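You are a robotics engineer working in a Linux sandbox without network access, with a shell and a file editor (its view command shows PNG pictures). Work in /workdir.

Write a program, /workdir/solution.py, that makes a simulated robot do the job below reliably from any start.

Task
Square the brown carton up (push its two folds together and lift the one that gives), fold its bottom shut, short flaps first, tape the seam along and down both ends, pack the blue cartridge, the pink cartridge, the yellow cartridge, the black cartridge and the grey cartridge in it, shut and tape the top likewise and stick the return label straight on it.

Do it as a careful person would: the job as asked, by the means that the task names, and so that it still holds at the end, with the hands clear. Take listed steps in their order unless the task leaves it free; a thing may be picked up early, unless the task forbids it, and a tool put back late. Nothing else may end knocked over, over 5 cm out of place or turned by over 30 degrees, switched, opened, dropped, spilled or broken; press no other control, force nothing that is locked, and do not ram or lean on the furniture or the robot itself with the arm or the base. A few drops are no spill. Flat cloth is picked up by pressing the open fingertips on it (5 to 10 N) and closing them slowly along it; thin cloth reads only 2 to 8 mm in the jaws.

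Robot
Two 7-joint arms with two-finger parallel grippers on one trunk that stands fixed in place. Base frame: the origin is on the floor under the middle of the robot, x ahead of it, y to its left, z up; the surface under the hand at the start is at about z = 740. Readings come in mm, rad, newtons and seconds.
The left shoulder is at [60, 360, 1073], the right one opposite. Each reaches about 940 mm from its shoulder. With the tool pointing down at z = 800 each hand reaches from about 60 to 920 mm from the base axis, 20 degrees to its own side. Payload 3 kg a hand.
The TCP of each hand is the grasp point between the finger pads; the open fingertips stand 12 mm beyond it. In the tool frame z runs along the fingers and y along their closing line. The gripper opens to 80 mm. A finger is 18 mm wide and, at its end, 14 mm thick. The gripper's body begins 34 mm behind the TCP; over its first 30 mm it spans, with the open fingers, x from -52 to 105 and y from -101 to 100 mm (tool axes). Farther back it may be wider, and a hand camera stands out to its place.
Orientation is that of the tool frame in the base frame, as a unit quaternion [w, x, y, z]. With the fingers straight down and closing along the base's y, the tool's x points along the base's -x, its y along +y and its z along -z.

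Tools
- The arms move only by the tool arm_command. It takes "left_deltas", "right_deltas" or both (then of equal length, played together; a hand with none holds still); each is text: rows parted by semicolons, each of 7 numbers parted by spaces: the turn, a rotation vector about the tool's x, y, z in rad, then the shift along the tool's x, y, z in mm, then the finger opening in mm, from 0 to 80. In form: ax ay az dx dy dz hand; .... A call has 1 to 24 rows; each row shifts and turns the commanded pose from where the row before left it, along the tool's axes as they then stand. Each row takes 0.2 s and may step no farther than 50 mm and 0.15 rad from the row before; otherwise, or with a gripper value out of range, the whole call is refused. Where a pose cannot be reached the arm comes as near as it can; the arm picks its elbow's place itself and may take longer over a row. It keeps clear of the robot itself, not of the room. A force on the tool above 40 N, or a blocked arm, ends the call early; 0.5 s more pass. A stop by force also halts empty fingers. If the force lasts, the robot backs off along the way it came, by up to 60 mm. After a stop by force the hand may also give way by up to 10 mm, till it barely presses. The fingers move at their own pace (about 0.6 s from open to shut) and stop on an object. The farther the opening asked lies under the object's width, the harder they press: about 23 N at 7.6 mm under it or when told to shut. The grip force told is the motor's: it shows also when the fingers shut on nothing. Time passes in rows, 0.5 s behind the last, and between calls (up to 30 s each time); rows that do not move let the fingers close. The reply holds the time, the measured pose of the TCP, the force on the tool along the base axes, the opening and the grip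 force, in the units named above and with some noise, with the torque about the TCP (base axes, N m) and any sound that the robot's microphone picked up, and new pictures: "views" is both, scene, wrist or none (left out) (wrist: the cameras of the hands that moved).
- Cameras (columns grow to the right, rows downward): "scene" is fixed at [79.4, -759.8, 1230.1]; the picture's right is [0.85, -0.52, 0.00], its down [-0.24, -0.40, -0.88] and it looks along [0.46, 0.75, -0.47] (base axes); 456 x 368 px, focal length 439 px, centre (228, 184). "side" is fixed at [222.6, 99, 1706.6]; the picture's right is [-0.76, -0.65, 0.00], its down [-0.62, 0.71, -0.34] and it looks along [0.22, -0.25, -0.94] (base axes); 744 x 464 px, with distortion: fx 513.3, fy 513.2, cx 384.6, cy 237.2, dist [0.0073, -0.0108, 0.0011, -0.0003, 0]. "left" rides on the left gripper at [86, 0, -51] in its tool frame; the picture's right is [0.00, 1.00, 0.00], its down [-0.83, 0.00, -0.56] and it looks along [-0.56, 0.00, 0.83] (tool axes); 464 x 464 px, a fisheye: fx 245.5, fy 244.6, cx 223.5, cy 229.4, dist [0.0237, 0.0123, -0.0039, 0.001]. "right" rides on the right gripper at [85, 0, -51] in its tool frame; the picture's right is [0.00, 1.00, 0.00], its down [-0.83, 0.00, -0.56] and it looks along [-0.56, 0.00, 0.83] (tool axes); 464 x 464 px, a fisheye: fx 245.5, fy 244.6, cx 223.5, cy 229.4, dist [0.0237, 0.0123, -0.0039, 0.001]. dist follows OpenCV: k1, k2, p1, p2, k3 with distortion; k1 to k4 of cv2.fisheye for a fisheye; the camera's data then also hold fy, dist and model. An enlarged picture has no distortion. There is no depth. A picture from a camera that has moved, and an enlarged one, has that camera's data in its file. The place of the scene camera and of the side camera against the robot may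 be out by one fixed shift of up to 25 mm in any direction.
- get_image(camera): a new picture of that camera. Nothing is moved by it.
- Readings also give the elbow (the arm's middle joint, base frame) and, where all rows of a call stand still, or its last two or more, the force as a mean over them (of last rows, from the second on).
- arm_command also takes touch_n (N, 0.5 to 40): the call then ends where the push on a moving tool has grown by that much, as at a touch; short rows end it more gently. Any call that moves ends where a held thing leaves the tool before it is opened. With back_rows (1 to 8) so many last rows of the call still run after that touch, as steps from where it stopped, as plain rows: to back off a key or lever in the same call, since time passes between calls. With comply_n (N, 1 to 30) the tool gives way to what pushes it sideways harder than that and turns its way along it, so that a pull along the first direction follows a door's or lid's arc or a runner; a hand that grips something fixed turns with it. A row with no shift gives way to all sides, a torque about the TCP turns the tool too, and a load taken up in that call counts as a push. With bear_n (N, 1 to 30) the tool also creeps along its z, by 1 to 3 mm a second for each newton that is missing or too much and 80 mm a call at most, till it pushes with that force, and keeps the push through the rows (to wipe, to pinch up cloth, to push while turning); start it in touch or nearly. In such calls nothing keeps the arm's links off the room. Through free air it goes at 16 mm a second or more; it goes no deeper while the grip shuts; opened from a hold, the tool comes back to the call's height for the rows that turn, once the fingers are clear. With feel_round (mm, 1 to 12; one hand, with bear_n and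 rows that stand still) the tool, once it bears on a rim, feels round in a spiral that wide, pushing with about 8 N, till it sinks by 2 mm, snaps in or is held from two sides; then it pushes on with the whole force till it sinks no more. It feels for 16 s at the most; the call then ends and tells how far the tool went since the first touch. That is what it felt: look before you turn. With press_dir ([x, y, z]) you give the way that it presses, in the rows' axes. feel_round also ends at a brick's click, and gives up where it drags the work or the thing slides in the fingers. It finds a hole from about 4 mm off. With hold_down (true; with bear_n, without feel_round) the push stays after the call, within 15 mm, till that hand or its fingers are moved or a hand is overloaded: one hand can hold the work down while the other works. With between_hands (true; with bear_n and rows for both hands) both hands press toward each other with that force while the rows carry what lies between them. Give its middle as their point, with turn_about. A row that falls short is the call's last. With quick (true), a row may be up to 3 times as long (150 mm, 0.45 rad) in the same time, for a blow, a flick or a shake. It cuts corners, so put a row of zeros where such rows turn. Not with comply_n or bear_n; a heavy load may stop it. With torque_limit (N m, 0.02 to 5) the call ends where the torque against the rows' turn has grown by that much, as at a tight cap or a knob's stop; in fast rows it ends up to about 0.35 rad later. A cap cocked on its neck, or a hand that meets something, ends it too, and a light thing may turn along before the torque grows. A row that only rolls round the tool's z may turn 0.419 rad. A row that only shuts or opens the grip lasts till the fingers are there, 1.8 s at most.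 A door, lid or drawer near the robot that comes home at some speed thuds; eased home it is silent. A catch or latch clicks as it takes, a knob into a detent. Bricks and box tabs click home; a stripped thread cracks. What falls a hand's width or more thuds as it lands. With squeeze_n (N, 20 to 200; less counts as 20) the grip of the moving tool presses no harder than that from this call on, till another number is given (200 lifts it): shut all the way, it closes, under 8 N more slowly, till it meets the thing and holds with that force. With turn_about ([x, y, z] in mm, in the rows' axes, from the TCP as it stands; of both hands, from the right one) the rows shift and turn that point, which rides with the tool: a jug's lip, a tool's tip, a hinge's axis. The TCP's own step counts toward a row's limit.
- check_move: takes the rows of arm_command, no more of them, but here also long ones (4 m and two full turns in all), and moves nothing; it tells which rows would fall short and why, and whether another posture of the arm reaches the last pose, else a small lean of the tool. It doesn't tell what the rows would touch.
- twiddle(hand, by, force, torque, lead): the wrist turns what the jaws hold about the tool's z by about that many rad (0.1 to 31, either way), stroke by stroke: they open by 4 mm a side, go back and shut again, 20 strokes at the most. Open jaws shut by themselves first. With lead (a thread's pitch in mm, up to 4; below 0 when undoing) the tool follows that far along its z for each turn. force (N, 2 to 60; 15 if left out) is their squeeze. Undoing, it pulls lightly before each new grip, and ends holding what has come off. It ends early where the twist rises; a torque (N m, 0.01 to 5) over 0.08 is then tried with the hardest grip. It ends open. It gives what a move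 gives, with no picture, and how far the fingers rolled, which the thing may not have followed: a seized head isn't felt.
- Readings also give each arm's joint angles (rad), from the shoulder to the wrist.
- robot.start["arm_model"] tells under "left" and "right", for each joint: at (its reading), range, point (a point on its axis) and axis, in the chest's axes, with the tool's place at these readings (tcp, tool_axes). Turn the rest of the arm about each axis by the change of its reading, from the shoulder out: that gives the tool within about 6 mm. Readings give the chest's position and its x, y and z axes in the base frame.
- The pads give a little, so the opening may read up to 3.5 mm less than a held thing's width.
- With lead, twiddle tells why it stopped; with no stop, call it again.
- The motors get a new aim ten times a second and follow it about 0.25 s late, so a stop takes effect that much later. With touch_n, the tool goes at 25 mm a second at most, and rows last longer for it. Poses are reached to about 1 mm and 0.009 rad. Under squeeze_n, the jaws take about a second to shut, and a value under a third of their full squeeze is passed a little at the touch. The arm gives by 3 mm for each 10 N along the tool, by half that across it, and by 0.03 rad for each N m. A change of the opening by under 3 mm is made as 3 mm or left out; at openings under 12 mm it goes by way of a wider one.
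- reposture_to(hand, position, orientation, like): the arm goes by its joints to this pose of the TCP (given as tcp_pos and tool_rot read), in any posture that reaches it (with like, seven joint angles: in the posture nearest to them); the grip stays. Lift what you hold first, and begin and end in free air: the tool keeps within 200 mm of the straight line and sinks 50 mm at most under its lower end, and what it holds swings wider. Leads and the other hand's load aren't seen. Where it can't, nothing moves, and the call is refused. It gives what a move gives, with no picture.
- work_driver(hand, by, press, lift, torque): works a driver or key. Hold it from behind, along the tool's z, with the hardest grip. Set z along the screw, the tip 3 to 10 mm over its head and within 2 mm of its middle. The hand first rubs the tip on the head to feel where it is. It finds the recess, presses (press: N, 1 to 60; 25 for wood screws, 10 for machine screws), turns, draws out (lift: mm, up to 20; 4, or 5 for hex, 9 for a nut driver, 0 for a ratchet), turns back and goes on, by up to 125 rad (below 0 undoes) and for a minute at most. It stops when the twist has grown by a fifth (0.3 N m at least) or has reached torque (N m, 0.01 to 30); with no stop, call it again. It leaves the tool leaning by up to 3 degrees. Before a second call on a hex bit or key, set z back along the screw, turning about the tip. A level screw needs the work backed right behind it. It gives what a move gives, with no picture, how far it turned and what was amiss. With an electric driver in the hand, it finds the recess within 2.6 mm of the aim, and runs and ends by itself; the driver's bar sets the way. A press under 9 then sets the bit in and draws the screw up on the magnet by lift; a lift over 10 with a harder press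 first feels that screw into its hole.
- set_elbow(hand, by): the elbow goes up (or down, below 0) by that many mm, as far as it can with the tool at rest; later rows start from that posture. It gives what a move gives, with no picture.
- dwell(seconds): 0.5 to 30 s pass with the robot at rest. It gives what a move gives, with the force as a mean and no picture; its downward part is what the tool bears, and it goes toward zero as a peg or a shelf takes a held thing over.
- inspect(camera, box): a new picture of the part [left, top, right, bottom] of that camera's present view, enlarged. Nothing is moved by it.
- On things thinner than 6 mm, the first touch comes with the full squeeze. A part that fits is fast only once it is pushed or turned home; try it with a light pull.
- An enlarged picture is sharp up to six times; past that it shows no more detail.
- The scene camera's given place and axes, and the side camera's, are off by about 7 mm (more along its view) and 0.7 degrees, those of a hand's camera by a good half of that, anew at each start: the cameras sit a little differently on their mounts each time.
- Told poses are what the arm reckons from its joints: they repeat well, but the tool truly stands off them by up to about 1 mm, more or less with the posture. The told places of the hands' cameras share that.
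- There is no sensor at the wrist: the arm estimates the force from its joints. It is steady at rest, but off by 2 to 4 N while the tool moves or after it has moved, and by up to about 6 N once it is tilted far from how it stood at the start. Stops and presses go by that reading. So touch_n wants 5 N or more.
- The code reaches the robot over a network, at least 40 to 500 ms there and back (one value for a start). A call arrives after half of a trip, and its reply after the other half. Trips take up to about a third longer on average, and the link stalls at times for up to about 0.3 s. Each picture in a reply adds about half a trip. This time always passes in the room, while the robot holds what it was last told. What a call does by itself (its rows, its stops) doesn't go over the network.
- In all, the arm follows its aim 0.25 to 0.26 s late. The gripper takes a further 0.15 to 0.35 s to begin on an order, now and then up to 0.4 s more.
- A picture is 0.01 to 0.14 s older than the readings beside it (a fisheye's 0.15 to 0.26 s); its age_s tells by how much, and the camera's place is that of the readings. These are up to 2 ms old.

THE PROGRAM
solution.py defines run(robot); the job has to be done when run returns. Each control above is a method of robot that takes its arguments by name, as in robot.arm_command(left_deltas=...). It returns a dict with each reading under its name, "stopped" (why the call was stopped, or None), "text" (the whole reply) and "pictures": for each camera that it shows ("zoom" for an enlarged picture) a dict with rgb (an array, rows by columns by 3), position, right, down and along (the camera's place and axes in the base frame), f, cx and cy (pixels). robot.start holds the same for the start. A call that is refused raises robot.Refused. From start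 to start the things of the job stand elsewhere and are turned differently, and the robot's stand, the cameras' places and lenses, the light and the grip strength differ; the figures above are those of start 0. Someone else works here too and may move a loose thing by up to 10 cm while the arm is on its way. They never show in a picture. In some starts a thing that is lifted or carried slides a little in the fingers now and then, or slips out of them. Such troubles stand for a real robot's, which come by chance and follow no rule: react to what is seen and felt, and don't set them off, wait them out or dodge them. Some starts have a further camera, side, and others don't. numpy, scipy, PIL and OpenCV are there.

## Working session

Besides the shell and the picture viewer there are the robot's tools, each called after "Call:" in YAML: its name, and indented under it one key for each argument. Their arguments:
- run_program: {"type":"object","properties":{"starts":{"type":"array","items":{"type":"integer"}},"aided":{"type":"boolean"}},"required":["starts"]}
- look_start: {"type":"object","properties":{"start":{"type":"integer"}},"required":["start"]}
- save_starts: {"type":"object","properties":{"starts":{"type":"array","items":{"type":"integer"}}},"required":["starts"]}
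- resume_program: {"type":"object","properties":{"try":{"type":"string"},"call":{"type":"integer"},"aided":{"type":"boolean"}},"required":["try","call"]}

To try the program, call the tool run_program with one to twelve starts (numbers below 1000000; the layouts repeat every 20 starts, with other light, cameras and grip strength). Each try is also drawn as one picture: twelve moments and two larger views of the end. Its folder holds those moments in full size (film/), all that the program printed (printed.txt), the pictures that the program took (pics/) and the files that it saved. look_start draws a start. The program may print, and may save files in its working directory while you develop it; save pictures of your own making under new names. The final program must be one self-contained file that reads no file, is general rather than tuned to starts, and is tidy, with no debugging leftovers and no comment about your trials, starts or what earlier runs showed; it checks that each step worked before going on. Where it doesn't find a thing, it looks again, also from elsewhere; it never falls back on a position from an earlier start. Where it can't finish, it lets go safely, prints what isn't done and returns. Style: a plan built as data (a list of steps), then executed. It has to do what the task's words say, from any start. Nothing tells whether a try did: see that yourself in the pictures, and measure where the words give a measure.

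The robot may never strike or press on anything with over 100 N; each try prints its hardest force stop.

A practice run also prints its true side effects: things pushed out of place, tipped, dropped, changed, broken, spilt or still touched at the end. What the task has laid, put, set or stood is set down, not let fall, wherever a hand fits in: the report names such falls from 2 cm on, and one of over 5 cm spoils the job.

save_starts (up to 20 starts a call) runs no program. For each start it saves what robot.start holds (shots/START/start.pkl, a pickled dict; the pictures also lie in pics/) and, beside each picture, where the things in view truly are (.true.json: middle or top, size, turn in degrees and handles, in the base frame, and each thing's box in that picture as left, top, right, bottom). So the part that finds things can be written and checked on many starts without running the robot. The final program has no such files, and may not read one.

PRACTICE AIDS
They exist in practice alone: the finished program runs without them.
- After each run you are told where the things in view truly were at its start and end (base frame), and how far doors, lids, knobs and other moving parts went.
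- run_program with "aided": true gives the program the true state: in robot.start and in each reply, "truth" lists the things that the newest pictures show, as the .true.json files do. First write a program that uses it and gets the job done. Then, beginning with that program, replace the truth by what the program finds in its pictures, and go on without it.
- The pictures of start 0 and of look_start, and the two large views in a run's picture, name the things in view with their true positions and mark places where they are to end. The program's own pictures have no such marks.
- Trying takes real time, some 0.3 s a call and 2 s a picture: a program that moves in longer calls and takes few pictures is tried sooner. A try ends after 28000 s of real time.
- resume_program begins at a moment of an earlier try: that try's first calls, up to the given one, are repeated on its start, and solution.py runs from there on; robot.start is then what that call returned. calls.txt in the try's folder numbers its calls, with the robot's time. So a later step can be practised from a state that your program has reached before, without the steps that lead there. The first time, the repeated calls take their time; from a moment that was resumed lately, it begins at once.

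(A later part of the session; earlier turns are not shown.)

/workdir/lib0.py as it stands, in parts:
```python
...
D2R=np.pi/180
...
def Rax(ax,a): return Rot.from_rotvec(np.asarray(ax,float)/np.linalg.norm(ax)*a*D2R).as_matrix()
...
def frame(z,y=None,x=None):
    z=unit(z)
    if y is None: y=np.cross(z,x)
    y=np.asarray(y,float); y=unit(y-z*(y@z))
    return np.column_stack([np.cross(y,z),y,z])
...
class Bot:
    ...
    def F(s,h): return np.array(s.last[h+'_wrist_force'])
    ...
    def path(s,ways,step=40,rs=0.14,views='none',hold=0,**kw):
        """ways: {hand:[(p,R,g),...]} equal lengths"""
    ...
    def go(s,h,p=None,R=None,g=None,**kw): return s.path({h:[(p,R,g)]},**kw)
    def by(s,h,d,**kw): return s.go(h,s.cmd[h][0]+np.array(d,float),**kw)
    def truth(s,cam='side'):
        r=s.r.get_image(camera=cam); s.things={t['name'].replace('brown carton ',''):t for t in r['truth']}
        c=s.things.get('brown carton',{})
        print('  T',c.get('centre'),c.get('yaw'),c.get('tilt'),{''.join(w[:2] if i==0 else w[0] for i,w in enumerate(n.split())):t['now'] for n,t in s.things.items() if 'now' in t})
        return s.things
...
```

View /workdir/runs/014_start0/film.png

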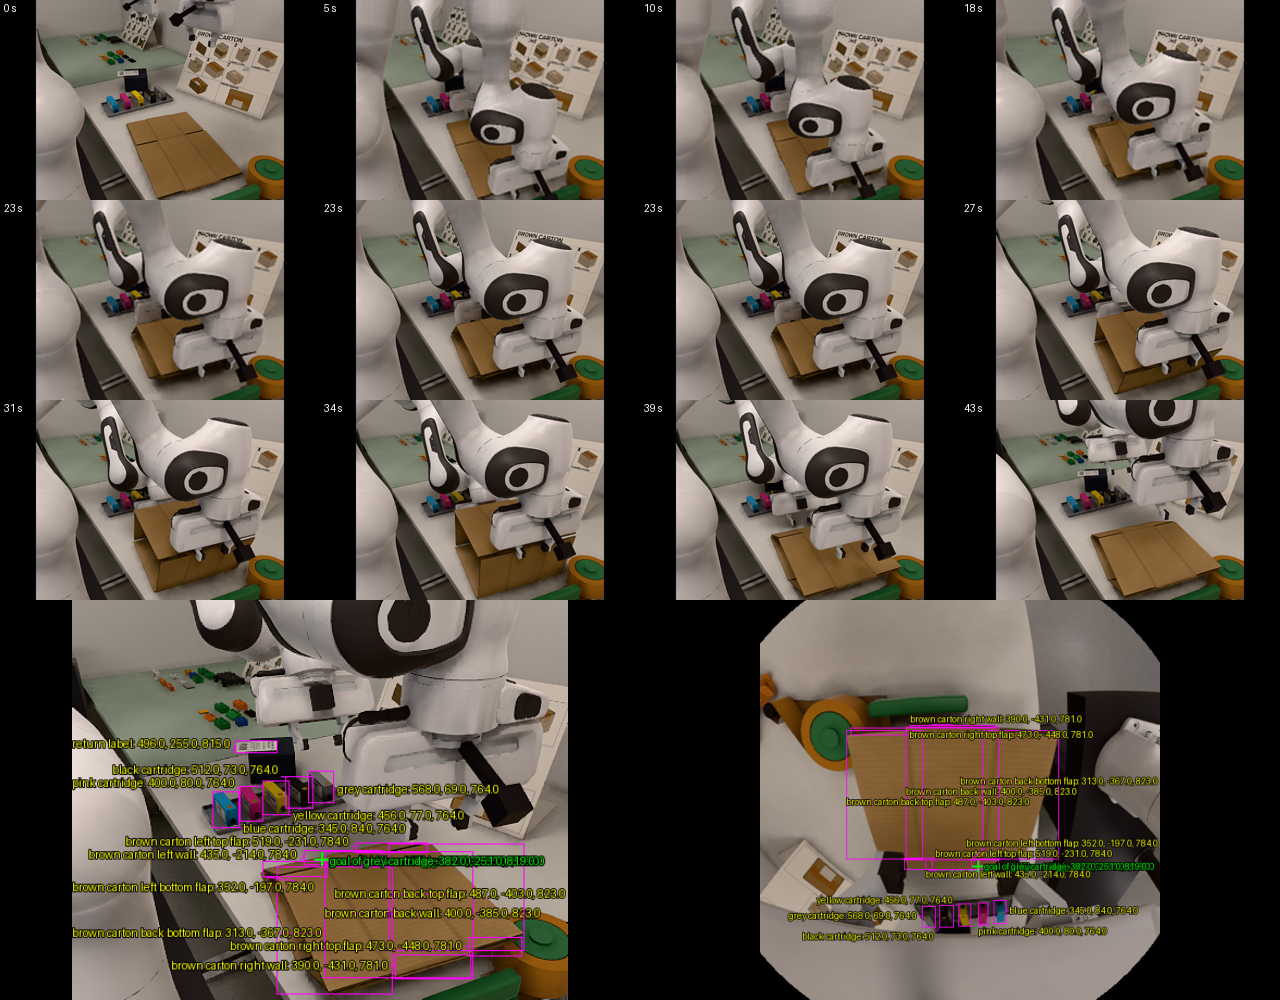

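```bash
cd /workdir && cut -c1-150 runs/014_start0/calls.txt
```

```text
1 3.3 s arm_command
2 5.2 s arm_command
3 8.0 s arm_command
4 10.4 s arm_command
5 12.6 s arm_command
6 15.1 s arm_command
7 17.7 s arm_command
8 21.1 s arm_command
9 22.8 s arm_command
10 23.0 s get_image
11 27.1 s arm_command
12 27.4 s get_image
13 30.5 s arm_command
14 30.8 s get_image
15 33.5 s arm_command
16 33.8 s get_image
17 38.7 s arm_command
18 39.0 s get_image
19 40.9 s arm_command
20 42.2 s arm_command
21 42.5 s get_image
```

```bash
cd /workdir && cat > exp5.py <<'E'
def run(robot):
    b=Bot(robot); b.grip={'left':50.,'right':50.}
    O=np.array([444,-182,740.]); a=-102*D2R; u=np.array([np.cos(a),np.sin(a),0]); w=np.cross(Z,u)
    for i in range(2):
        b.last=robot.dwell(seconds=20); print(b.F('left'),b.F('right'))
    b.truth('scene')
    for i in range(5):
        b.by('left',-u*20,step=5,hold=3); b.truth('scene')
    robot.dwell(seconds=20); b.truth('scene')
E
cat lib0.py exp5.py > solution.py
```

```text
(no output)
```

Call:
resume_program:
  try: "014_start0"
  call: 15
  aided: true

```text
start 0: the program ran to its end; ended at 110 s after 15 calls; force stops 1, the hardest at 40 N; side effects: none; picture: runs/015_start0/film.png
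truly, at the start (base frame, mm): brown carton middle [444.0, -182.0, 742.0], turned -102.0 degrees; blue cartridge middle [345.0, 84.0, 764.0], turned -92.0 degrees; brown carton inside top [400.0, -173.0, 818.0], turned -102.0 degrees; pink cartridge middle [400.0, 80.0, 764.0], turned -97.0 degrees; yellow cartridge middle [456.0, 77.0, 764.0], turned -93.0 degrees; black cartridge middle [512.0, 73.0, 764.0], turned -91.0 degrees; grey cartridge middle [568.0, 69.0, 764.0], turned -96.0 degrees; return label middle [496.0, 255.0, 815.0], turned -115.0 degrees; label feeder middle [526.0, 241.0, 777.0], turned -115.0 degrees; brown carton left top flap middle [534.0, -165.0, 748.0], turned to 0.0 degrees (shut 90.0, open 0.0); brown carton front top flap middle [531.0, -200.0, 742.0], turned to 0.0 degrees (shut 90.0, open 0.0); brown carton left wall middle [451.0, -148.0, 748.0], turned to 2.0 degrees (shut 90.0, open 0.0); brown carton back top flap middle [501.0, -347.0, 751.0], turned to 0.0 degrees (shut 90.0, open 0.0); brown carton back wall middle [414.0, -329.0, 751.0], turned to 178.0 degrees (shut 90.0, open 0.0); brown carton right top flap middle [490.0, -381.0, 744.0], turned to -0.0 degrees (shut 90.0, open 0.0); brown carton left bottom flap middle [368.0, -131.0, 748.0], turned to 0.0 degrees (shut 90.0, open 0.0)
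truly, at the end (base frame, mm): brown carton middle [426.0, -265.0, 742.0], turned -102.0 degrees; blue cartridge middle [345.0, 84.0, 764.0], turned -92.0 degrees; brown carton inside top [382.0, -256.0, 818.0], turned -102.0 degrees; pink cartridge middle [400.0, 80.0, 764.0], turned -97.0 degrees; yellow cartridge middle [456.0, 77.0, 764.0], turned -93.0 degrees; black cartridge middle [512.0, 73.0, 764.0], turned -91.0 degrees; grey cartridge middle [568.0, 69.0, 764.0], turned -96.0 degrees; return label middle [496.0, 255.0, 815.0], turned -115.0 degrees; brown carton back wall middle [400.0, -388.0, 828.0], turned to 146.5 degrees (shut 90.0, open 0.0); brown carton right wall middle [390.0, -435.0, 784.0], turned to 33.5 degrees (shut 90.0, open 0.0); brown carton left wall middle [436.0, -218.0, 787.0], turned to 33.5 degrees (shut 90.0, open 0.0); brown carton back top flap middle [487.0, -406.0, 828.0], turned to 0.0 degrees (shut 90.0, open 0.0); brown carton back bottom flap middle [313.0, -370.0, 828.0], turned to 0.0 degrees (shut 90.0, open 0.0); brown carton right top flap middle [474.0, -452.0, 783.0], turned to -0.0 degrees (shut 90.0, open 0.0); brown carton right bottom flap middle [307.0, -418.0, 783.0], turned to -0.0 degrees (shut 90.0, open 0.0); brown carton left top flap middle [519.0, -235.0, 787.0], turned to 0.0 degrees (shut 90.0, open 0.0)
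truly, parts that move: brown carton left top flap turns from 90 (shut) to 0 (open) degrees: 0 at the start, 0 to 0 on the way, 0 at the end; brown carton front top flap turns from 90 (shut) to 0 (open) degrees: 0 at the start, 0 to 0.1 on the way, 0.1 at the end; brown carton left wall turns from 90 (shut) to 0 (open) degrees: 2 at the start, 2 to 80.7 on the way, 33.5 at the end; brown carton back top flap turns from 90 (shut) to 0 (open) degrees: 0 at the start, 0 to 0 on the way, 0 at the end; brown carton back wall turns from 90 (shut) to 0 (open) degrees: 178 at the start, 99.3 to 178 on the way, 146.5 at the end; brown carton right top flap turns from 90 (shut) to 0 (open) degrees: -0 at the start, -0 to -0 on the way, -0 at the end; brown carton left bottom flap turns from 90 (shut) to 0 (open) degrees: 0 at the start, 0 to 0 on the way, 0 at the end; brown carton right wall turns from 90 (shut) to 0 (open) degrees: 2 at the start, 2 to 80.7 on the way, 33.5 at the end
[0.7 4.  0.5] [ 0.4 -1.9  0.5]
[0.7 4.1 0.6] [ 0.7 -1.8  0.4]
  T [414.0, -323.0, 743.0] -102.0 1 {'lew': 80.7, 'riw': 80.7, 'letf': 0.0, 'lebf': 0.0, 'ribf': -0.0, 'ritf': -0.0, 'baw': 99.4, 'babf': 0.0}
l [ 444.5 -179.2  757.7] e [-0.3  0.5  0.5] F [-1.4  1.9  1.4] g 49.9 
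  T [418.0, -302.0, 746.0] -102.0 2 {'lew': 70.9, 'riw': 70.9, 'letf': 0.0, 'lebf': 0.0, 'ribf': -0.0, 'ritf': -0.0, 'baw': 109.1, 'babf': 0.0}
l [ 449.4 -160.1  758.3] e [0.5 0.1 1.1] F [0.5 0.8 0.9] g 50.1 
  T [423.0, -281.0, 750.0] -102.0 4 {'lew': 59.3, 'riw': 59.3, 'letf': 0.0, 'lebf': 0.0, 'ribf': -0.0, 'ritf': -0.0, 'baw': 120.7, 'babf': 0.0}
l [ 453.1 -140.2  757.9] e [0.  0.4 0.7] F [-0.8  0.3  0.5] g 49.9 
  T [426.0, -265.0, 742.0] -102.0 0 {'lew': 33.5, 'baw': 146.5, 'riw': 33.5, 'letf': 0.0, 'lebf': 0.0, 'batf': 0.0, 'babf': 0.0, 'ritf': -0.0}
l [ 457.8 -120.5  758. ] e [0.6 0.5 0.8] F [-2.   0.6  0.3] g 49.9 
  T [426.0, -265.0, 742.0] -102.0 0 {'baw': 146.5, 'lew': 33.5, 'riw': 33.5, 'letf': 0.0, 'batf': 0.0, 'lebf': 0.0, 'babf': 0.0, 'ritf': -0.0}
l [ 461.8 -101.6  757.9] e [ 0.4 -0.1  0.7] F [-0.7 -0.1  0.2] g 49.9 
  T [426.0, -265.0, 742.0] -102.0 0 {'baw': 146.5, 'riw': 33.5, 'lew': 33.5, 'batf': 0.0, 'babf': 0.0, 'ritf': -0.0, 'ribf': -0.0, 'letf': 0.0}
  T [426.0, -265.0, 742.0] -102.0 0 {'baw': 146.5, 'riw': 33.5, 'lew': 33.5, 'batf': 0.0, 'babf': 0.0, 'ritf': -0.0, 'ribf': -0.0, 'letf': 0.0}
```

```bash
cd /workdir && cut -c1-150 runs/015_start0/calls.txt | tail -5; cat > exp6.py <<'E'
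def run(robot):
    b=Bot(robot); b.grip={'left':50.,'right':50.}
    O=np.array([426,-265,740.]); a=-102*D2R; u=np.array([np.cos(a),np.sin(a),0]); w=np.cross(Z,u)
    P=lambda uu,z,ww=0:O+u*uu+w*ww+Z*z
    def tip(p,R,x=0,y=0,z=12): return p-R@np.array([x,y,z])
    e=60*D2R; g=16
    RV=frame(-(u*np.cos(e)+Z*np.sin(e)),x=-w)
    up=np.sign(RV[2,1])
    def V(th,pre,lift=0):
        t=th*D2R; r=150-pre
        uc=110+r*np.cos(t); zc=3+r*np.sin(t)
        d=g/np.sin(e) if th<60 else g*np.sin(e)+g*np.cos(e)/np.tan(t)
        return tip(P(uc-d,zc+lift),RV,0,up*g/2,12)
    RL=Rax(w,-28)@frame(-Z,x=-u)
    b.verbose=False
    b.go('right',V(33.5,-15,60),RV,g)
    b.path({'left':[(tip(P(-111,10),RL,-9,0,12),RL)],'right':[(V(33.5,-10),)]},step=10)
    b.verbose=True
    for th,pre in [(33.5,1),(45,1),(60,2),(70,3),(78,4)]:
        b.go('right',V(th,pre),step=4,hold=2); b.truth('scene')
    b.by('left',-u*30+Z*40,step=10); b.by('left',-u*50+Z*100,step=20); b.truth('scene')
    for th,pre in [(90,4),(100,4)]:
        b.go('right',V(th,pre),step=4,hold=2); b.truth('scene')
    for th,pre in [(90,2),(80,0),(70,0),(60,-1),(50,-3),(40,-10)]:
        b.go('right',V(th,pre),step=6,hold=2); b.truth('scene')
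E
cat lib0.py exp6.py > solution.py
```

```text
26 85.8 s get_image
27 88.1 s arm_command
28 88.3 s get_image
29 109.2 s dwell
30 109.5 s get_image
```

Call:
resume_program:
  try: "015_start0"
  call: 28
  aided: true

```text
start 0: the program ran to its end; ended at 135 s after 31 calls; force stops 0; side effects: none; picture: runs/016_start0/film.png
truly, at the start (base frame, mm): brown carton middle [444.0, -182.0, 742.0], turned -102.0 degrees; blue cartridge middle [345.0, 84.0, 764.0], turned -92.0 degrees; brown carton inside top [400.0, -173.0, 818.0], turned -102.0 degrees; pink cartridge middle [400.0, 80.0, 764.0], turned -97.0 degrees; yellow cartridge middle [456.0, 77.0, 764.0], turned -93.0 degrees; black cartridge middle [512.0, 73.0, 764.0], turned -91.0 degrees; grey cartridge middle [568.0, 69.0, 764.0], turned -96.0 degrees; return label middle [496.0, 255.0, 815.0], turned -115.0 degrees; label feeder middle [526.0, 241.0, 777.0], turned -115.0 degrees; brown carton left top flap middle [534.0, -165.0, 748.0], turned to 0.0 degrees (shut 90.0, open 0.0); brown carton front top flap middle [531.0, -200.0, 742.0], turned to 0.0 degrees (shut 90.0, open 0.0); brown carton left wall middle [451.0, -148.0, 748.0], turned to 2.0 degrees (shut 90.0, open 0.0); brown carton back top flap middle [501.0, -347.0, 751.0], turned to 0.0 degrees (shut 90.0, open 0.0); brown carton back wall middle [414.0, -329.0, 751.0], turned to 178.0 degrees (shut 90.0, open 0.0); brown carton right top flap middle [490.0, -381.0, 744.0], turned to -0.0 degrees (shut 90.0, open 0.0); brown carton left bottom flap middle [368.0, -131.0, 748.0], turned to 0.0 degrees (shut 90.0, open 0.0)
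truly, at the end (base frame, mm): brown carton middle [437.0, -223.0, 742.0], turned -103.0 degrees; blue cartridge middle [345.0, 84.0, 764.0], turned -92.0 degrees; brown carton inside top [394.0, -214.0, 818.0], turned -103.0 degrees; pink cartridge middle [400.0, 80.0, 764.0], turned -97.0 degrees; yellow cartridge middle [456.0, 77.0, 764.0], turned -93.0 degrees; black cartridge middle [512.0, 73.0, 764.0], turned -91.0 degrees; grey cartridge middle [568.0, 69.0, 764.0], turned -96.0 degrees; return label middle [496.0, 255.0, 815.0], turned -115.0 degrees; brown carton right wall middle [401.0, -385.0, 794.0], turned to 43.3 degrees (shut 90.0, open 0.0); brown carton left wall middle [450.0, -168.0, 797.0], turned to 43.3 degrees (shut 90.0, open 0.0); brown carton right top flap middle [484.0, -404.0, 794.0], turned to 0.0 degrees (shut 90.0, open 0.0); brown carton right bottom flap middle [318.0, -367.0, 794.0], turned to -0.0 degrees (shut 90.0, open 0.0); brown carton back wall middle [413.0, -330.0, 849.0], turned to 136.7 degrees (shut 90.0, open 0.0); brown carton left bottom flap middle [367.0, -149.0, 797.0], turned to 0.0 degrees (shut 90.0, open 0.0); brown carton left top flap middle [532.0, -186.0, 797.0], turned to 0.0 degrees (shut 90.0, open 0.0); green tape gun middle [508.0, -518.0, 769.0], turned -10.0 degrees
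truly, parts that move: brown carton left top flap turns from 90 (shut) to 0 (open) degrees: 0 at the start, 0 to 0 on the way, 0 at the end; brown carton front top flap turns from 90 (shut) to 0 (open) degrees: 0 at the start, 0 to 0.1 on the way, 0.1 at the end; brown carton left wall turns from 90 (shut) to 0 (open) degrees: 2 at the start, 2 to 97.8 on the way, 43.3 at the end; brown carton back top flap turns from 90 (shut) to 0 (open) degrees: 0 at the start, 0 to 0 on the way, 0 at the end; brown carton back wall turns from 90 (shut) to 0 (open) degrees: 178 at the start, 82.2 to 178 on the way, 136.7 at the end; brown carton right top flap turns from 90 (shut) to 0 (open) degrees: -0 at the start, -0 to -0 on the way, 0 at the end; brown carton left bottom flap turns from 90 (shut) to 0 (open) degrees: 0 at the start, 0 to 0 on the way, 0 at the end; brown carton right wall turns from 90 (shut) to 0 (open) degrees: 80.7 at the start, 31.6 to 97.8 on the way, 43.3 at the end
393.9 -420.5  892.2] e [ 0.4 -2.5  4.7] F [-2.  -7.6 13. ] g 17.8 
  T [429.0, -260.0, 742.0] -102.0 0 {'lew': 68.6, 'riw': 68.5, 'letf': 0.0, 'lebf': 0.0, 'baw': 111.5, 'ribf': -0.0, 'ritf': 0.0, 'babf': 0.0, 'batf': 0.0, 'frtf': 0.1}
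r [ 397.8 -402.1  898.2] e [ 0.4 -2.4  6. ] F [-1.7 -5.9 15.7] g 18.6 
  T [429.0, -260.0, 742.0] -102.0 0 {'lew': 76.5, 'riw': 76.5, 'letf': 0.0, 'lebf': 0.0, 'baw': 103.5, 'ribf': -0.0, 'ritf': 0.0, 'babf': 0.0, 'batf': 0.0, 'frtf': 0.1}
l [ 457.9 -113.8  796.3] e [-0.2 -0.  -0.1] F [-0.8  0.2 -0.1] g 49.9 
l [467.8 -64.9 896. ] e [-0.7 -0.  -0.4] F [-1.8  0.6  0.3] g 49.9 
  T [429.0, -260.0, 742.0] -102.0 0 {'riw': 76.4, 'baw': 103.6, 'ribf': -0.0, 'ritf': 0.0, 'lew': 76.4, 'babf': 0.0, 'batf': 0.0, 'lebf': 0.0, 'letf': 0.0}
r [ 404.  -373.3  901.9] e [ 0.7 -1.6  6.5] F [-2.2 -2.3 16.6] g 19.6 
  T [429.0, -260.0, 742.0] -102.0 0 {'riw': 87.8, 'baw': 92.2, 'lew': 87.8, 'ribf': -0.0, 'ritf': 0.0, 'babf': 0.0, 'batf': 0.0, 'lebf': 0.0, 'letf': 0.0}
r [ 409.  -348.6  900.6] e [ 0.7 -0.3  7.4] F [-1.2  1.3 21.2] g 20.2 
  T [429.0, -260.0, 742.0] -102.0 0 {'riw': 97.8, 'lew': 97.8, 'baw': 82.2, 'ribf': -0.0, 'ritf': 0.0, 'lebf': 0.0, 'letf': 0.0, 'babf': 0.0, 'batf': 0.0}
r [ 404.4 -372.1  902.1] e [ 1.1 -0.4  4.7] F [ 0.7  0.5 12.9] g 19.2 
  T [429.0, -260.0, 742.0] -102.0 0 {'riw': 88.5, 'baw': 91.5, 'lew': 88.5, 'ribf': -0.0, 'ritf': 0.0, 'babf': 0.0, 'batf': 0.0, 'lebf': 0.0, 'letf': 0.0}
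r [ 397.9 -395.3  896.8] e [-0.3  0.5 -0.3] F [1.  0.7 0.3] g 16.1 
  T [437.0, -223.0, 742.0] -103.0 0 {'baw': 136.7, 'riw': 43.3, 'babf': 0.0, 'batf': 0.0, 'ribf': -0.0, 'ritf': 0.0, 'lew': 43.3, 'lebf': 0.0}
r [ 393.2 -418.3  889.6] e [-0.1  0.7 -0.7] F [ 2.1 -0.9 -1.4] g 16.1 
  T [437.0, -223.0, 742.0] -103.0 0 {'baw': 136.7, 'riw': 43.3, 'ribf': -0.0, 'ritf': 0.0, 'babf': 0.0, 'batf': 0.0, 'lew': 43.3, 'lebf': 0.0}
r [ 387.7 -440.7  879.8] e [-0.9  0.3 -0.4] F [ 0.7  0.2 -1.7] g 16.1 
  T [437.0, -223.0, 742.0] -103.0 0 {'riw': 43.3, 'baw': 136.7, 'ribf': -0.0, 'ritf': 0.0, 'lew': 43.3, 'babf': 0.0, 'batf': 0.0, 'lebf': 0.0}
r [ 383.4 -463.   866.3] e [-0.4  0.4 -0.3] F [0.4 0.7 0.2] g 16.1 
  T [437.0, -223.0, 742.0] -103.0 0 {'riw': 43.3, 'ribf': -0.0, 'ritf': 0.0, 'baw': 136.7, 'lew': 43.3, 'babf': 0.0, 'batf': 0.0, 'lebf': 0.0}
r [ 378.7 -486.2  851.7] e [-0.1  0.9 -0.5] F [-0.1  1.4 -0.8] g 16.1 
  T [437.0, -223.0, 742.0] -103.0 0 {'riw': 43.3, 'lew': 43.3, 'ritf': 0.0, 'ribf': -0.0, 'baw': 136.7, 'lebf': 0.0, 'letf': 0.0}
```

```bash
cd /workdir && cut -c1-150 runs/016_start0/calls.txt | sed -n '44,50p'; cat > exp6.py <<'E'
def run(robot):
    b=Bot(robot); b.grip={'left':50.,'right':16.}
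    a=-102*D2R; u=np.array([np.cos(a),np.sin(a),0]); w=np.cross(Z,u)
    def tip(p,R,x=0,y=0,z=12): return p-R@np.array([x,y,z])
    g=16
    def V(th,pre,lift=0):
        e=max(60,th/2)*D2R
        RV=frame(-(u*np.cos(e)+Z*np.sin(e)),x=-w); up=np.sign(RV[:,1]@(-u))
        t=th*D2R; r=150-pre
        uc=110+r*np.cos(t); zc=5+r*np.sin(t)
        d=g/np.sin(e) if th<60 else g*np.sin(e)+g*np.cos(e)/np.tan(t)
        return tip(O+u*(uc-d)+Z*(zc+lift),RV,0,up*g/2,12),RV,g
    O=np.array([429,-260,740.])
    b.verbose=False
    b.go('left',[450,100,1000])
    for mx in (125,150,172):
        b.path({'right':[V(t,3) for t in np.arange(100 if mx==125 else 90,mx+1,5)]+[V(mx,3)]},step=6,hold=2); print(b.F('right')); b.truth('scene')
        back={125:62,150:77,172:86}[mx]
        b.path({'right':[V(t,3) for t in np.arange(mx,back,-5)]},step=6,hold=2); print(b.F('right')); b.truth('scene')
        b.by('right',u*15+Z*15); b.truth('scene')
        c=b.things['brown carton']['centre']; O=np.array([c[0],c[1],740.]); th=b.things['right wall']['now']
        if mx<172:
            b.go('right',*V(th,-12)); b.path({'right':[V(t,3) for t in np.arange(th,90,5)]},step=4); print(b.F('right')); b.truth('scene')
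E
cat lib0.py exp6.py > solution.py
```

```text
44 115.6 s arm_command
45 115.8 s get_image
46 118.5 s arm_command
47 118.8 s get_image
48 121.1 s arm_command
49 121.4 s get_image
50 123.7 s arm_command
```

Call:
resume_program:
  try: "016_start0"
  call: 46
  aided: true

```text
start 0: the program ran to its end; ended at 190 s after 31 calls; force stops 3, the hardest at 51 N; side effects: return carton back is still touched; picture: runs/017_start0/film.png
truly, at the start (base frame, mm): brown carton middle [444.0, -182.0, 742.0], turned -102.0 degrees; blue cartridge middle [345.0, 84.0, 764.0], turned -92.0 degrees; brown carton inside top [400.0, -173.0, 818.0], turned -102.0 degrees; pink cartridge middle [400.0, 80.0, 764.0], turned -97.0 degrees; yellow cartridge middle [456.0, 77.0, 764.0], turned -93.0 degrees; black cartridge middle [512.0, 73.0, 764.0], turned -91.0 degrees; grey cartridge middle [568.0, 69.0, 764.0], turned -96.0 degrees; return label middle [496.0, 255.0, 815.0], turned -115.0 degrees; label feeder middle [526.0, 241.0, 777.0], turned -115.0 degrees; brown carton left top flap middle [534.0, -165.0, 748.0], turned to 0.0 degrees (shut 90.0, open 0.0); brown carton front top flap middle [531.0, -200.0, 742.0], turned to 0.0 degrees (shut 90.0, open 0.0); brown carton left wall middle [451.0, -148.0, 748.0], turned to 2.0 degrees (shut 90.0, open 0.0); brown carton back top flap middle [501.0, -347.0, 751.0], turned to 0.0 degrees (shut 90.0, open 0.0); brown carton back wall middle [414.0, -329.0, 751.0], turned to 178.0 degrees (shut 90.0, open 0.0); brown carton right top flap middle [490.0, -381.0, 744.0], turned to -0.0 degrees (shut 90.0, open 0.0); brown carton left bottom flap middle [368.0, -131.0, 748.0], turned to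 0.0 degrees (shut 90.0, open 0.0)
truly, at the end (base frame, mm): brown carton middle [508.0, 128.0, 837.0], turned -101.0 degrees; blue cartridge middle [348.0, 134.0, 764.0], turned -97.0 degrees; pink cartridge middle [405.0, 137.0, 764.0], turned -99.0 degrees; black cartridge middle [514.0, 153.0, 797.0], turned -103.0 degrees; grey cartridge middle [571.0, 111.0, 764.0], turned -99.0 degrees; return label middle [496.0, 255.0, 815.0], turned -115.0 degrees; brown carton back wall middle [480.0, -15.0, 799.0], turned to 166.9 degrees (shut 90.0, open 0.0); brown carton right wall middle [476.0, -38.0, 762.0], turned to 13.1 degrees (shut 90.0, open 0.0); brown carton back bottom flap middle [393.0, 2.0, 799.0], turned to 0.0 degrees (shut 90.0, open 0.0); brown carton right bottom flap middle [392.0, -21.0, 762.0], turned to -0.0 degrees (shut 90.0, open 0.0); brown carton back top flap middle [567.0, -33.0, 799.0], turned to 0.0 degrees (shut 90.0, open 0.0); brown carton right top flap middle [559.0, -54.0, 763.0], turned to 0.4 degrees (shut 90.0, open 0.0); brown carton left bottom flap middle [429.0, 166.0, 874.0], turned to -0.0 degrees (shut 90.0, open 0.0); brown carton left wall middle [513.0, 150.0, 874.0], turned to 13.1 degrees (shut 90.0, open 0.0); cartridge tray middle [459.0, 118.0, 747.0], turned -99.0 degrees; brown carton front bottom flap middle [421.0, 145.0, 837.0], turned to 0.3 degrees (shut 90.0, open 0.0)
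truly, parts that move: brown carton left top flap turns from 90 (shut) to 0 (open) degrees: 0 at the start, 0 to 0.2 on the way, 0.2 at the end; brown carton front top flap turns from 90 (shut) to 0 (open) degrees: 0 at the start, 0 to 0.2 on the way, 0.2 at the end; brown carton left wall turns from 90 (shut) to 0 (open) degrees: 2 at the start, 2 to 132.4 on the way, 13.1 at the end; brown carton back top flap turns from 90 (shut) to 0 (open) degrees: 0 at the start, 0 to 0 on the way, 0 at the end; brown carton back wall turns from 90 (shut) to 0 (open) degrees: 178 at the start, 47.6 to 178 on the way, 166.9 at the end; brown carton right top flap turns from 90 (shut) to 0 (open) degrees: -0 at the start, -0 to 0.4 on the way, 0.4 at the end; brown carton left bottom flap turns from 90 (shut) to 0 (open) degrees: 0 at the start, 0 to 1.2 on the way, -0 at the end; brown carton right wall turns from 90 (shut) to 0 (open) degrees: 33.5 at the start, 2 to 132.4 on the way, 13.1 at the end
[-0.2  1.1  1.3]
  T [426.0, -272.0, 742.0] -102.0 0 {'riw': 132.4, 'ribf': -0.0, 'ritf': 0.0, 'baw': 47.6, 'babf': 0.0, 'batf': 0.0, 'frbf': 0.6, 'frtf': 0.2}
r [ 400.6 -396.1  900. ] e [ 6.4 27.7 15.4] er [ 1.5 -0.1  0.4] F [ 0.1  0.  -1.9] g 31.6 stopped in row 7 (right hand): the force on the tool passed its limit at 42 N (the readings are from after the stop); the commanded pose is now the measured one
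[ 0.1  0.  -1.9]
  T [424.0, -288.0, 742.0] -102.0 0 {'riw': 89.6, 'baw': 90.4, 'ritf': 0.0, 'ribf': -0.0, 'batf': 0.0, 'babf': 0.0, 'frtf': 0.2, 'frbf': 0.6}
  T [424.0, -287.0, 742.0] -102.0 0 {'riw': 80.1, 'baw': 99.9, 'ribf': -0.0, 'ritf': 0.0, 'babf': 0.0, 'batf': 0.0, 'frbf': 0.6}
[1.3 0.6 0.1]
  T [435.0, -237.0, 742.0] -102.0 0 {'riw': 60.9, 'baw': 119.1, 'ribf': -0.0, 'ritf': 0.0, 'babf': 0.0, 'batf': 0.0, 'frbf': 0.6}
[ 0.4 -0.3 -0.7]
  T [463.0, -46.0, 759.0] -99.0 9 {'riw': 34.1, 'baw': 145.9, 'ritf': 0.0, 'ribf': -0.0, 'batf': 0.0, 'babf': 0.0, 'lew': 34.1, 'lebf': 1.2}
[ 1.6  0.  -1. ]
  T [463.0, -45.0, 753.0] -99.0 6 {'lew': 45.6, 'lebf': 1.2, 'riw': 45.6, 'letf': 0.0, 'ribf': -0.0, 'ritf': 0.0, 'baw': 134.4}
  T [463.0, -45.0, 753.0] -99.0 6 {'lew': 45.6, 'lebf': 1.2, 'letf': 0.0, 'riw': 45.6, 'ribf': -0.0, 'ritf': 0.0}
[ 1.4 -1.5  1.9]
  T [475.0, 0.0, 782.0] -99.0 22 {'baw': 97.7, 'riw': 82.3, 'lew': 82.3, 'ribf': -0.0, 'babf': 0.0, 'lebf': 1.2, 'ritf': 0.0, 'batf': 0.0, 'letf': 0.2, 'frbf': 0.6}
r [471.9 -12.3 804.4] e [ 1.7 -1.3 27.5] er [ 4.  -1.6  0.2] F [-1.  -2.   7.3] g 16.2 stopped in row 2 (right hand): the force on the tool passed its limit at 51 N (the readings are from after the stop); the commanded pose is now the measured one
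[-1.  -2.   7.3]
  T [508.0, 135.0, 840.0] -101.0 23 {'baw': 178.0, 'riw': 2.0, 'babf': 0.0, 'ribf': -0.0, 'batf': 0.0, 'ritf': 0.4, 'lebf': -0.0, 'lew': 2.0, 'frbf': 0.3}
r [473.7 -10.9 804.8] e [ 34.9 147.9 -93.4] er [-22.3   4.4   0.3] F [-0.7 -2.4  7.3] g 16.1 stopped in row 5 (right hand): the force on the tool passed its limit at 48 N (the readings are from after the stop); the commanded pose is now the measured one
[-0.7 -2.4  7.3]
  T [510.0, 136.0, 840.0] -101.0 23 {'baw': 178.0, 'riw': 2.0, 'babf': 0.0, 'ribf': -0.0, 'batf': 0.0, 'ritf': 0.4, 'lebf': -0.0, 'lew': 2.0, 'frbf': 0.3}
  T [508.0, 128.0, 837.0] -101.0 29 {'baw': 166.9, 'riw': 13.1, 'babf': 0.0, 'ribf': -0.0, 'batf': 0.0, 'ritf': 0.4, 'lebf': -0.0, 'lew': 13.1, 'frbf': 0.3}
```

```bash
cd /workdir && cat > exp6.py <<'E'
def run(robot):
    b=Bot(robot); b.grip={'left':50.,'right':16.}
    a=-102*D2R; u=np.array([np.cos(a),np.sin(a),0]); w=np.cross(Z,u)
    def tip(p,R,x=0,y=0,z=12): return p-R@np.array([x,y,z])
    g=16
    def V(th,pre,lift=0):
        e=60*D2R
        RV=frame(-(u*np.cos(e)+Z*np.sin(e)),x=-w); up=np.sign(RV[:,1]@(-u))
        t=th*D2R; r=150-pre
        uc=110+r*np.cos(t); zc=5+r*np.sin(t)
        d=g/np.sin(e) if th<60 else g*np.sin(e)+g*np.cos(e)/np.tan(t)
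        return tip(O+u*(uc-d)+Z*(zc+lift),RV,0,up*g/2,12),RV,g
    O=np.array([429,-260,740.])
    b.verbose=False
    b.go('left',[450,100,1000])
    th=100
    for mx in (130,136,142,148):
        b.path({'right':[V(t,4) for t in np.arange(th,111,5)]},step=5,hold=2); print(b.F('right')); b.truth('scene')
        p=V(120,0)[0]; p[2]=V(mx,0)[0][2]
        b.go('right',p,step=5,hold=2); print(b.F('right')); b.truth('scene')
        b.go('right',V(100,-12)[0],step=4,hold=2);  b.truth('scene')
        c=b.things['brown carton']['centre']; O=np.array([c[0],c[1],740.]); th=b.things['right wall']['now']
        if mx<148:
            b.by('right',Z*20); b.go('right',*V(th,-20)); b.go('right',*V(th,4),step=4,hold=2); print(b.F('right')); b.truth('scene')
E
cat lib0.py exp6.py > solution.py
```

```text
(no output)
```

Call:
resume_program:
  try: "016_start0"
  call: 46
  aided: true

```text
start 0: the program ran to its end; ended at 187 s after 39 calls; force stops 4, the hardest at 51 N; side effects: return carton back is still touched; picture: runs/018_start0/film.png
truly, at the start (base frame, mm): brown carton middle [444.0, -182.0, 742.0], turned -102.0 degrees; blue cartridge middle [345.0, 84.0, 764.0], turned -92.0 degrees; brown carton inside top [400.0, -173.0, 818.0], turned -102.0 degrees; pink cartridge middle [400.0, 80.0, 764.0], turned -97.0 degrees; yellow cartridge middle [456.0, 77.0, 764.0], turned -93.0 degrees; black cartridge middle [512.0, 73.0, 764.0], turned -91.0 degrees; grey cartridge middle [568.0, 69.0, 764.0], turned -96.0 degrees; return label middle [496.0, 255.0, 815.0], turned -115.0 degrees; label feeder middle [526.0, 241.0, 777.0], turned -115.0 degrees; brown carton left top flap middle [534.0, -165.0, 748.0], turned to 0.0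 degrees (shut 90.0, open 0.0); brown carton front top flap middle [531.0, -200.0, 742.0], turned to 0.0 degrees (shut 90.0, open 0.0); brown carton left wall middle [451.0, -148.0, 748.0], turned to 2.0 degrees (shut 90.0, open 0.0); brown carton back top flap middle [501.0, -347.0, 751.0], turned to 0.0 degrees (shut 90.0, open 0.0); brown carton back wall middle [414.0, -329.0, 751.0], turned to 178.0 degrees (shut 90.0, open 0.0); brown carton right top flap middle [490.0, -381.0, 744.0], turned to -0.0 degrees (shut 90.0, open 0.0); brown carton left bottom flap middle [368.0, -131.0, 748.0], turned to 0.0 degrees (shut 90.0, open 0.0)
truly, at the end (base frame, mm): brown carton middle [467.0, -76.0, 742.0], turned -102.0 degrees; blue cartridge middle [349.0, 138.0, 764.0], turned -97.0 degrees; brown carton inside top [423.0, -67.0, 818.0], turned -102.0 degrees; pink cartridge middle [405.0, 128.0, 764.0], turned -102.0 degrees; yellow cartridge middle [460.0, 119.0, 764.0], turned -98.0 degrees; black cartridge middle [515.0, 110.0, 764.0], turned -96.0 degrees; grey cartridge middle [570.0, 101.0, 764.0], turned -101.0 degrees; return label middle [496.0, 255.0, 815.0], turned -115.0 degrees; brown carton right wall middle [447.0, -166.0, 817.0], turned to 104.7 degrees (shut 90.0, open 0.0); brown carton back wall middle [474.0, -38.0, 890.0], turned to 75.3 degrees (shut 90.0, open 0.0); brown carton right bottom flap middle [364.0, -149.0, 816.0], turned to -0.0 degrees (shut 90.0, open 0.0); brown carton back bottom flap middle [388.0, -20.0, 890.0], turned to 0.0 degrees (shut 90.0, open 0.0); brown carton right top flap middle [531.0, -184.0, 816.0], turned to 0.0 degrees (shut 90.0, open 0.0); brown carton back top flap middle [561.0, -57.0, 890.0],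 turned to 0.0 degrees (shut 90.0, open 0.0); brown carton left bottom flap middle [410.0, 69.0, 816.0], turned to 1.2 degrees (shut 90.0, open 0.0); brown carton left wall middle [494.0, 52.0, 816.0], turned to 104.7 degrees (shut 90.0, open 0.0)
truly, parts that move: brown carton left top flap turns from 90 (shut) to 0 (open) degrees: 0 at the start, 0 to 0 on the way, 0 at the end; brown carton front top flap turns from 90 (shut) to 0 (open) degrees: 0 at the start, 0 to 0.3 on the way, 0.3 at the end; brown carton left wall turns from 90 (shut) to 0 (open) degrees: 2 at the start, 2 to 135 on the way, 104.7 at the end; brown carton back top flap turns from 90 (shut) to 0 (open) degrees: 0 at the start, 0 to 0 on the way, 0 at the end; brown carton back wall turns from 90 (shut) to 0 (open) degrees: 178 at the start, 45 to 178 on the way, 75.3 at the end; brown carton right top flap turns from 90 (shut) to 0 (open) degrees: -0 at the start, -0 to -0 on the way, 0 at the end; brown carton left bottom flap turns from 90 (shut) to 0 (open) degrees: 0 at the start, 0 to 1.4 on the way, 1.2 at the end; brown carton right wall turns from 90 (shut) to 0 (open) degrees: 97.8 at the start, 35.8 to 135 on the way, 104.7 at the end
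'lew': 81.4, 'frbf': 0.6, 'lebf': 0.0}
r [ 414.4 -346.3  913.7] e [ 2.2 -3.7 22. ] er [-1.4 -0.1 -0.3] F [ 1.9 -2.4 10.5] g 14.8 stopped in row 4 (right hand): the force on the tool passed its limit at 51 N (the readings are from after the stop); the commanded pose is now the measured one
[ 1.9 -2.4 10.5]
  T [430.0, -270.0, 742.0] -101.0 0 {'baw': 100.9, 'babf': 0.0, 'batf': 0.0, 'riw': 79.1, 'ribf': -0.0, 'ritf': 0.0, 'lew': 79.1, 'frbf': 0.6, 'lebf': 0.0}
r [ 416.9 -343.3  914.1] e [ -2.1 -32.5  58.5] F [ 0.  -2.6 11.5] g 14.8 stopped in row 4 (right hand): the force on the tool passed its limit at 51 N (the readings are from after the stop); the commanded pose is now the measured one
[ 0.  -2.6 11.5]
  T [432.0, -269.0, 742.0] -101.0 0 {'baw': 100.5, 'babf': 0.0, 'batf': 0.0, 'riw': 79.5, 'ribf': -0.0, 'ritf': 0.0, 'lew': 79.5, 'frbf': 0.6, 'lebf': 0.0}
  T [429.0, -250.0, 742.0] -101.0 0 {'baw': 112.0, 'riw': 68.0, 'babf': 0.0, 'batf': 0.0, 'ribf': -0.0, 'ritf': 0.0, 'lew': 68.0, 'frbf': 0.6, 'lebf': 0.0}
[ 1.4 -0.3 -0.1]
  T [436.0, -218.0, 742.0] -101.0 0 {'riw': 56.2, 'baw': 123.8, 'ribf': -0.0, 'ritf': 0.0, 'babf': 0.0, 'batf': 0.0, 'frbf': 0.6}
[ 0.9 -1.3  1.9]
  T [456.0, -136.0, 742.0] -102.0 0 {'riw': 60.3, 'baw': 119.7, 'ribf': -0.0, 'ritf': 0.0, 'babf': 0.0, 'batf': 0.0, 'lebf': 0.0, 'frbf': 0.6}
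[ 0.5 -0.7  0.9]
  T [462.0, -57.0, 745.0] -99.0 2 {'riw': 35.8, 'baw': 144.2, 'ribf': -0.0, 'ritf': 0.0, 'babf': 0.0, 'batf': 0.0, 'lew': 35.8, 'lebf': 1.4}
  T [461.0, -57.0, 742.0] -99.0 0 {'riw': 51.2, 'ribf': -0.0, 'ritf': 0.0, 'baw': 128.8, 'babf': 0.0, 'batf': 0.0, 'lew': 51.2, 'lebf': 1.4}
[ -9.1 -20.2  24.9]
  T [462.0, -53.0, 742.0] -99.0 0 {'riw': 49.4, 'baw': 130.7, 'ribf': -0.0, 'ritf': 0.0, 'babf': 0.0, 'batf': 0.0, 'lew': 49.4, 'lebf': 1.4}
[-1.5  4.2  8.7]
  T [465.0, -59.0, 742.0] -99.0 0 {'riw': 108.5, 'ribf': -0.0, 'baw': 71.5, 'ritf': 0.0, 'babf': 0.0, 'batf': 0.0, 'frbf': 0.6, 'lew': 108.5}
r [ 451.8 -103.8  858.9] e [-1.2 -9.  28. ] er [ 1.4 -0.4 -0.1] F [0.4 1.6 3.1] g 16.6 stopped in row 13 (right hand): the force on the tool passed its limit at 49 N (the readings are from after the stop); the commanded pose is now the measured one
[0.4 1.6 3.1]
  T [464.0, -92.0, 742.0] -100.0 0 {'riw': 135.0, 'ribf': -0.0, 'baw': 45.0, 'ritf': 0.0, 'frbf': 0.6, 'babf': 0.0, 'frtf': 0.3, 'batf': 0.0}
  T [467.0, -76.0, 742.0] -102.0 0 {'riw': 104.7, 'baw': 75.3, 'ribf': -0.0, 'babf': 0.0, 'ritf': 0.0, 'batf': 0.0, 'lebf': 1.2, 'lew': 104.7}
```

```bash
cd /workdir && head -20 runs/018_start0/printed.txt | cut -c1-220
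```

```text
[ 0.  11.4 27.2]
  T [429.0, -261.0, 742.0] -102.0 0 {'riw': 112.1, 'baw': 67.9, 'ribf': -0.0, 'ritf': 0.0, 'babf': 0.0, 'batf': 0.0, 'frbf': 0.6, 'frtf': 0.2, 'lew': 112.1}
[0.9 0.4 3.4]
  T [423.0, -286.0, 742.0] -102.0 0 {'riw': 135.0, 'ribf': -0.0, 'ritf': 0.0, 'baw': 45.0, 'frbf': 0.6, 'babf': 0.0, 'frtf': 0.2, 'batf': 0.0}
  T [427.0, -273.0, 742.0] -102.0 0 {'riw': 106.0, 'baw': 74.0, 'ribf': -0.0, 'ritf': 0.0, 'babf': 0.0, 'batf': 0.0, 'frbf': 0.6, 'lew': 106.0, 'lebf': 0.0}
r [ 413.2 -342.   914.7] e [ 1.   0.6 23. ] er [-1.3  0.3 -0.1] F [ 1.8 -0.5 10.1] g 14.5 stopped in row 4 (right hand): the force on the tool passed its limit at 48 N (the readings are from after the stop); the commande
[ 1.8 -0.5 10.1]
  T [429.0, -272.0, 742.0] -102.0 0 {'baw': 98.6, 'babf': 0.0, 'batf': 0.0, 'riw': 81.4, 'ribf': -0.0, 'ritf': 0.0, 'lew': 81.4, 'frbf': 0.6, 'lebf': 0.0}
r [ 414.4 -346.3  913.7] e [ 2.2 -3.7 22. ] er [-1.4 -0.1 -0.3] F [ 1.9 -2.4 10.5] g 14.8 stopped in row 4 (right hand): the force on the tool passed its limit at 51 N (the readings are from after the stop); the commande
[ 1.9 -2.4 10.5]
  T [430.0, -270.0, 742.0] -101.0 0 {'baw': 100.9, 'babf': 0.0, 'batf': 0.0, 'riw': 79.1, 'ribf': -0.0, 'ritf': 0.0, 'lew': 79.1, 'frbf': 0.6, 'lebf': 0.0}
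r [ 416.9 -343.3  914.1] e [ -2.1 -32.5  58.5] F [ 0.  -2.6 11.5] g 14.8 stopped in row 4 (right hand): the force on the tool passed its limit at 51 N (the readings are from after the stop); the commanded pose is now the
[ 0.  -2.6 11.5]
  T [432.0, -269.0, 742.0] -101.0 0 {'baw': 100.5, 'babf': 0.0, 'batf': 0.0, 'riw': 79.5, 'ribf': -0.0, 'ritf': 0.0, 'lew': 79.5, 'frbf': 0.6, 'lebf': 0.0}
  T [429.0, -250.0, 742.0] -101.0 0 {'baw': 112.0, 'riw': 68.0, 'babf': 0.0, 'batf': 0.0, 'ribf': -0.0, 'ritf': 0.0, 'lew': 68.0, 'frbf': 0.6, 'lebf': 0.0}
[ 1.4 -0.3 -0.1]
  T [436.0, -218.0, 742.0] -101.0 0 {'riw': 56.2, 'baw': 123.8, 'ribf': -0.0, 'ritf': 0.0, 'babf': 0.0, 'batf': 0.0, 'frbf': 0.6}
[ 0.9 -1.3  1.9]
  T [456.0, -136.0, 742.0] -102.0 0 {'riw': 60.3, 'baw': 119.7, 'ribf': -0.0, 'ritf': 0.0, 'babf': 0.0, 'batf': 0.0, 'lebf': 0.0, 'frbf': 0.6}
[ 0.5 -0.7  0.9]
```

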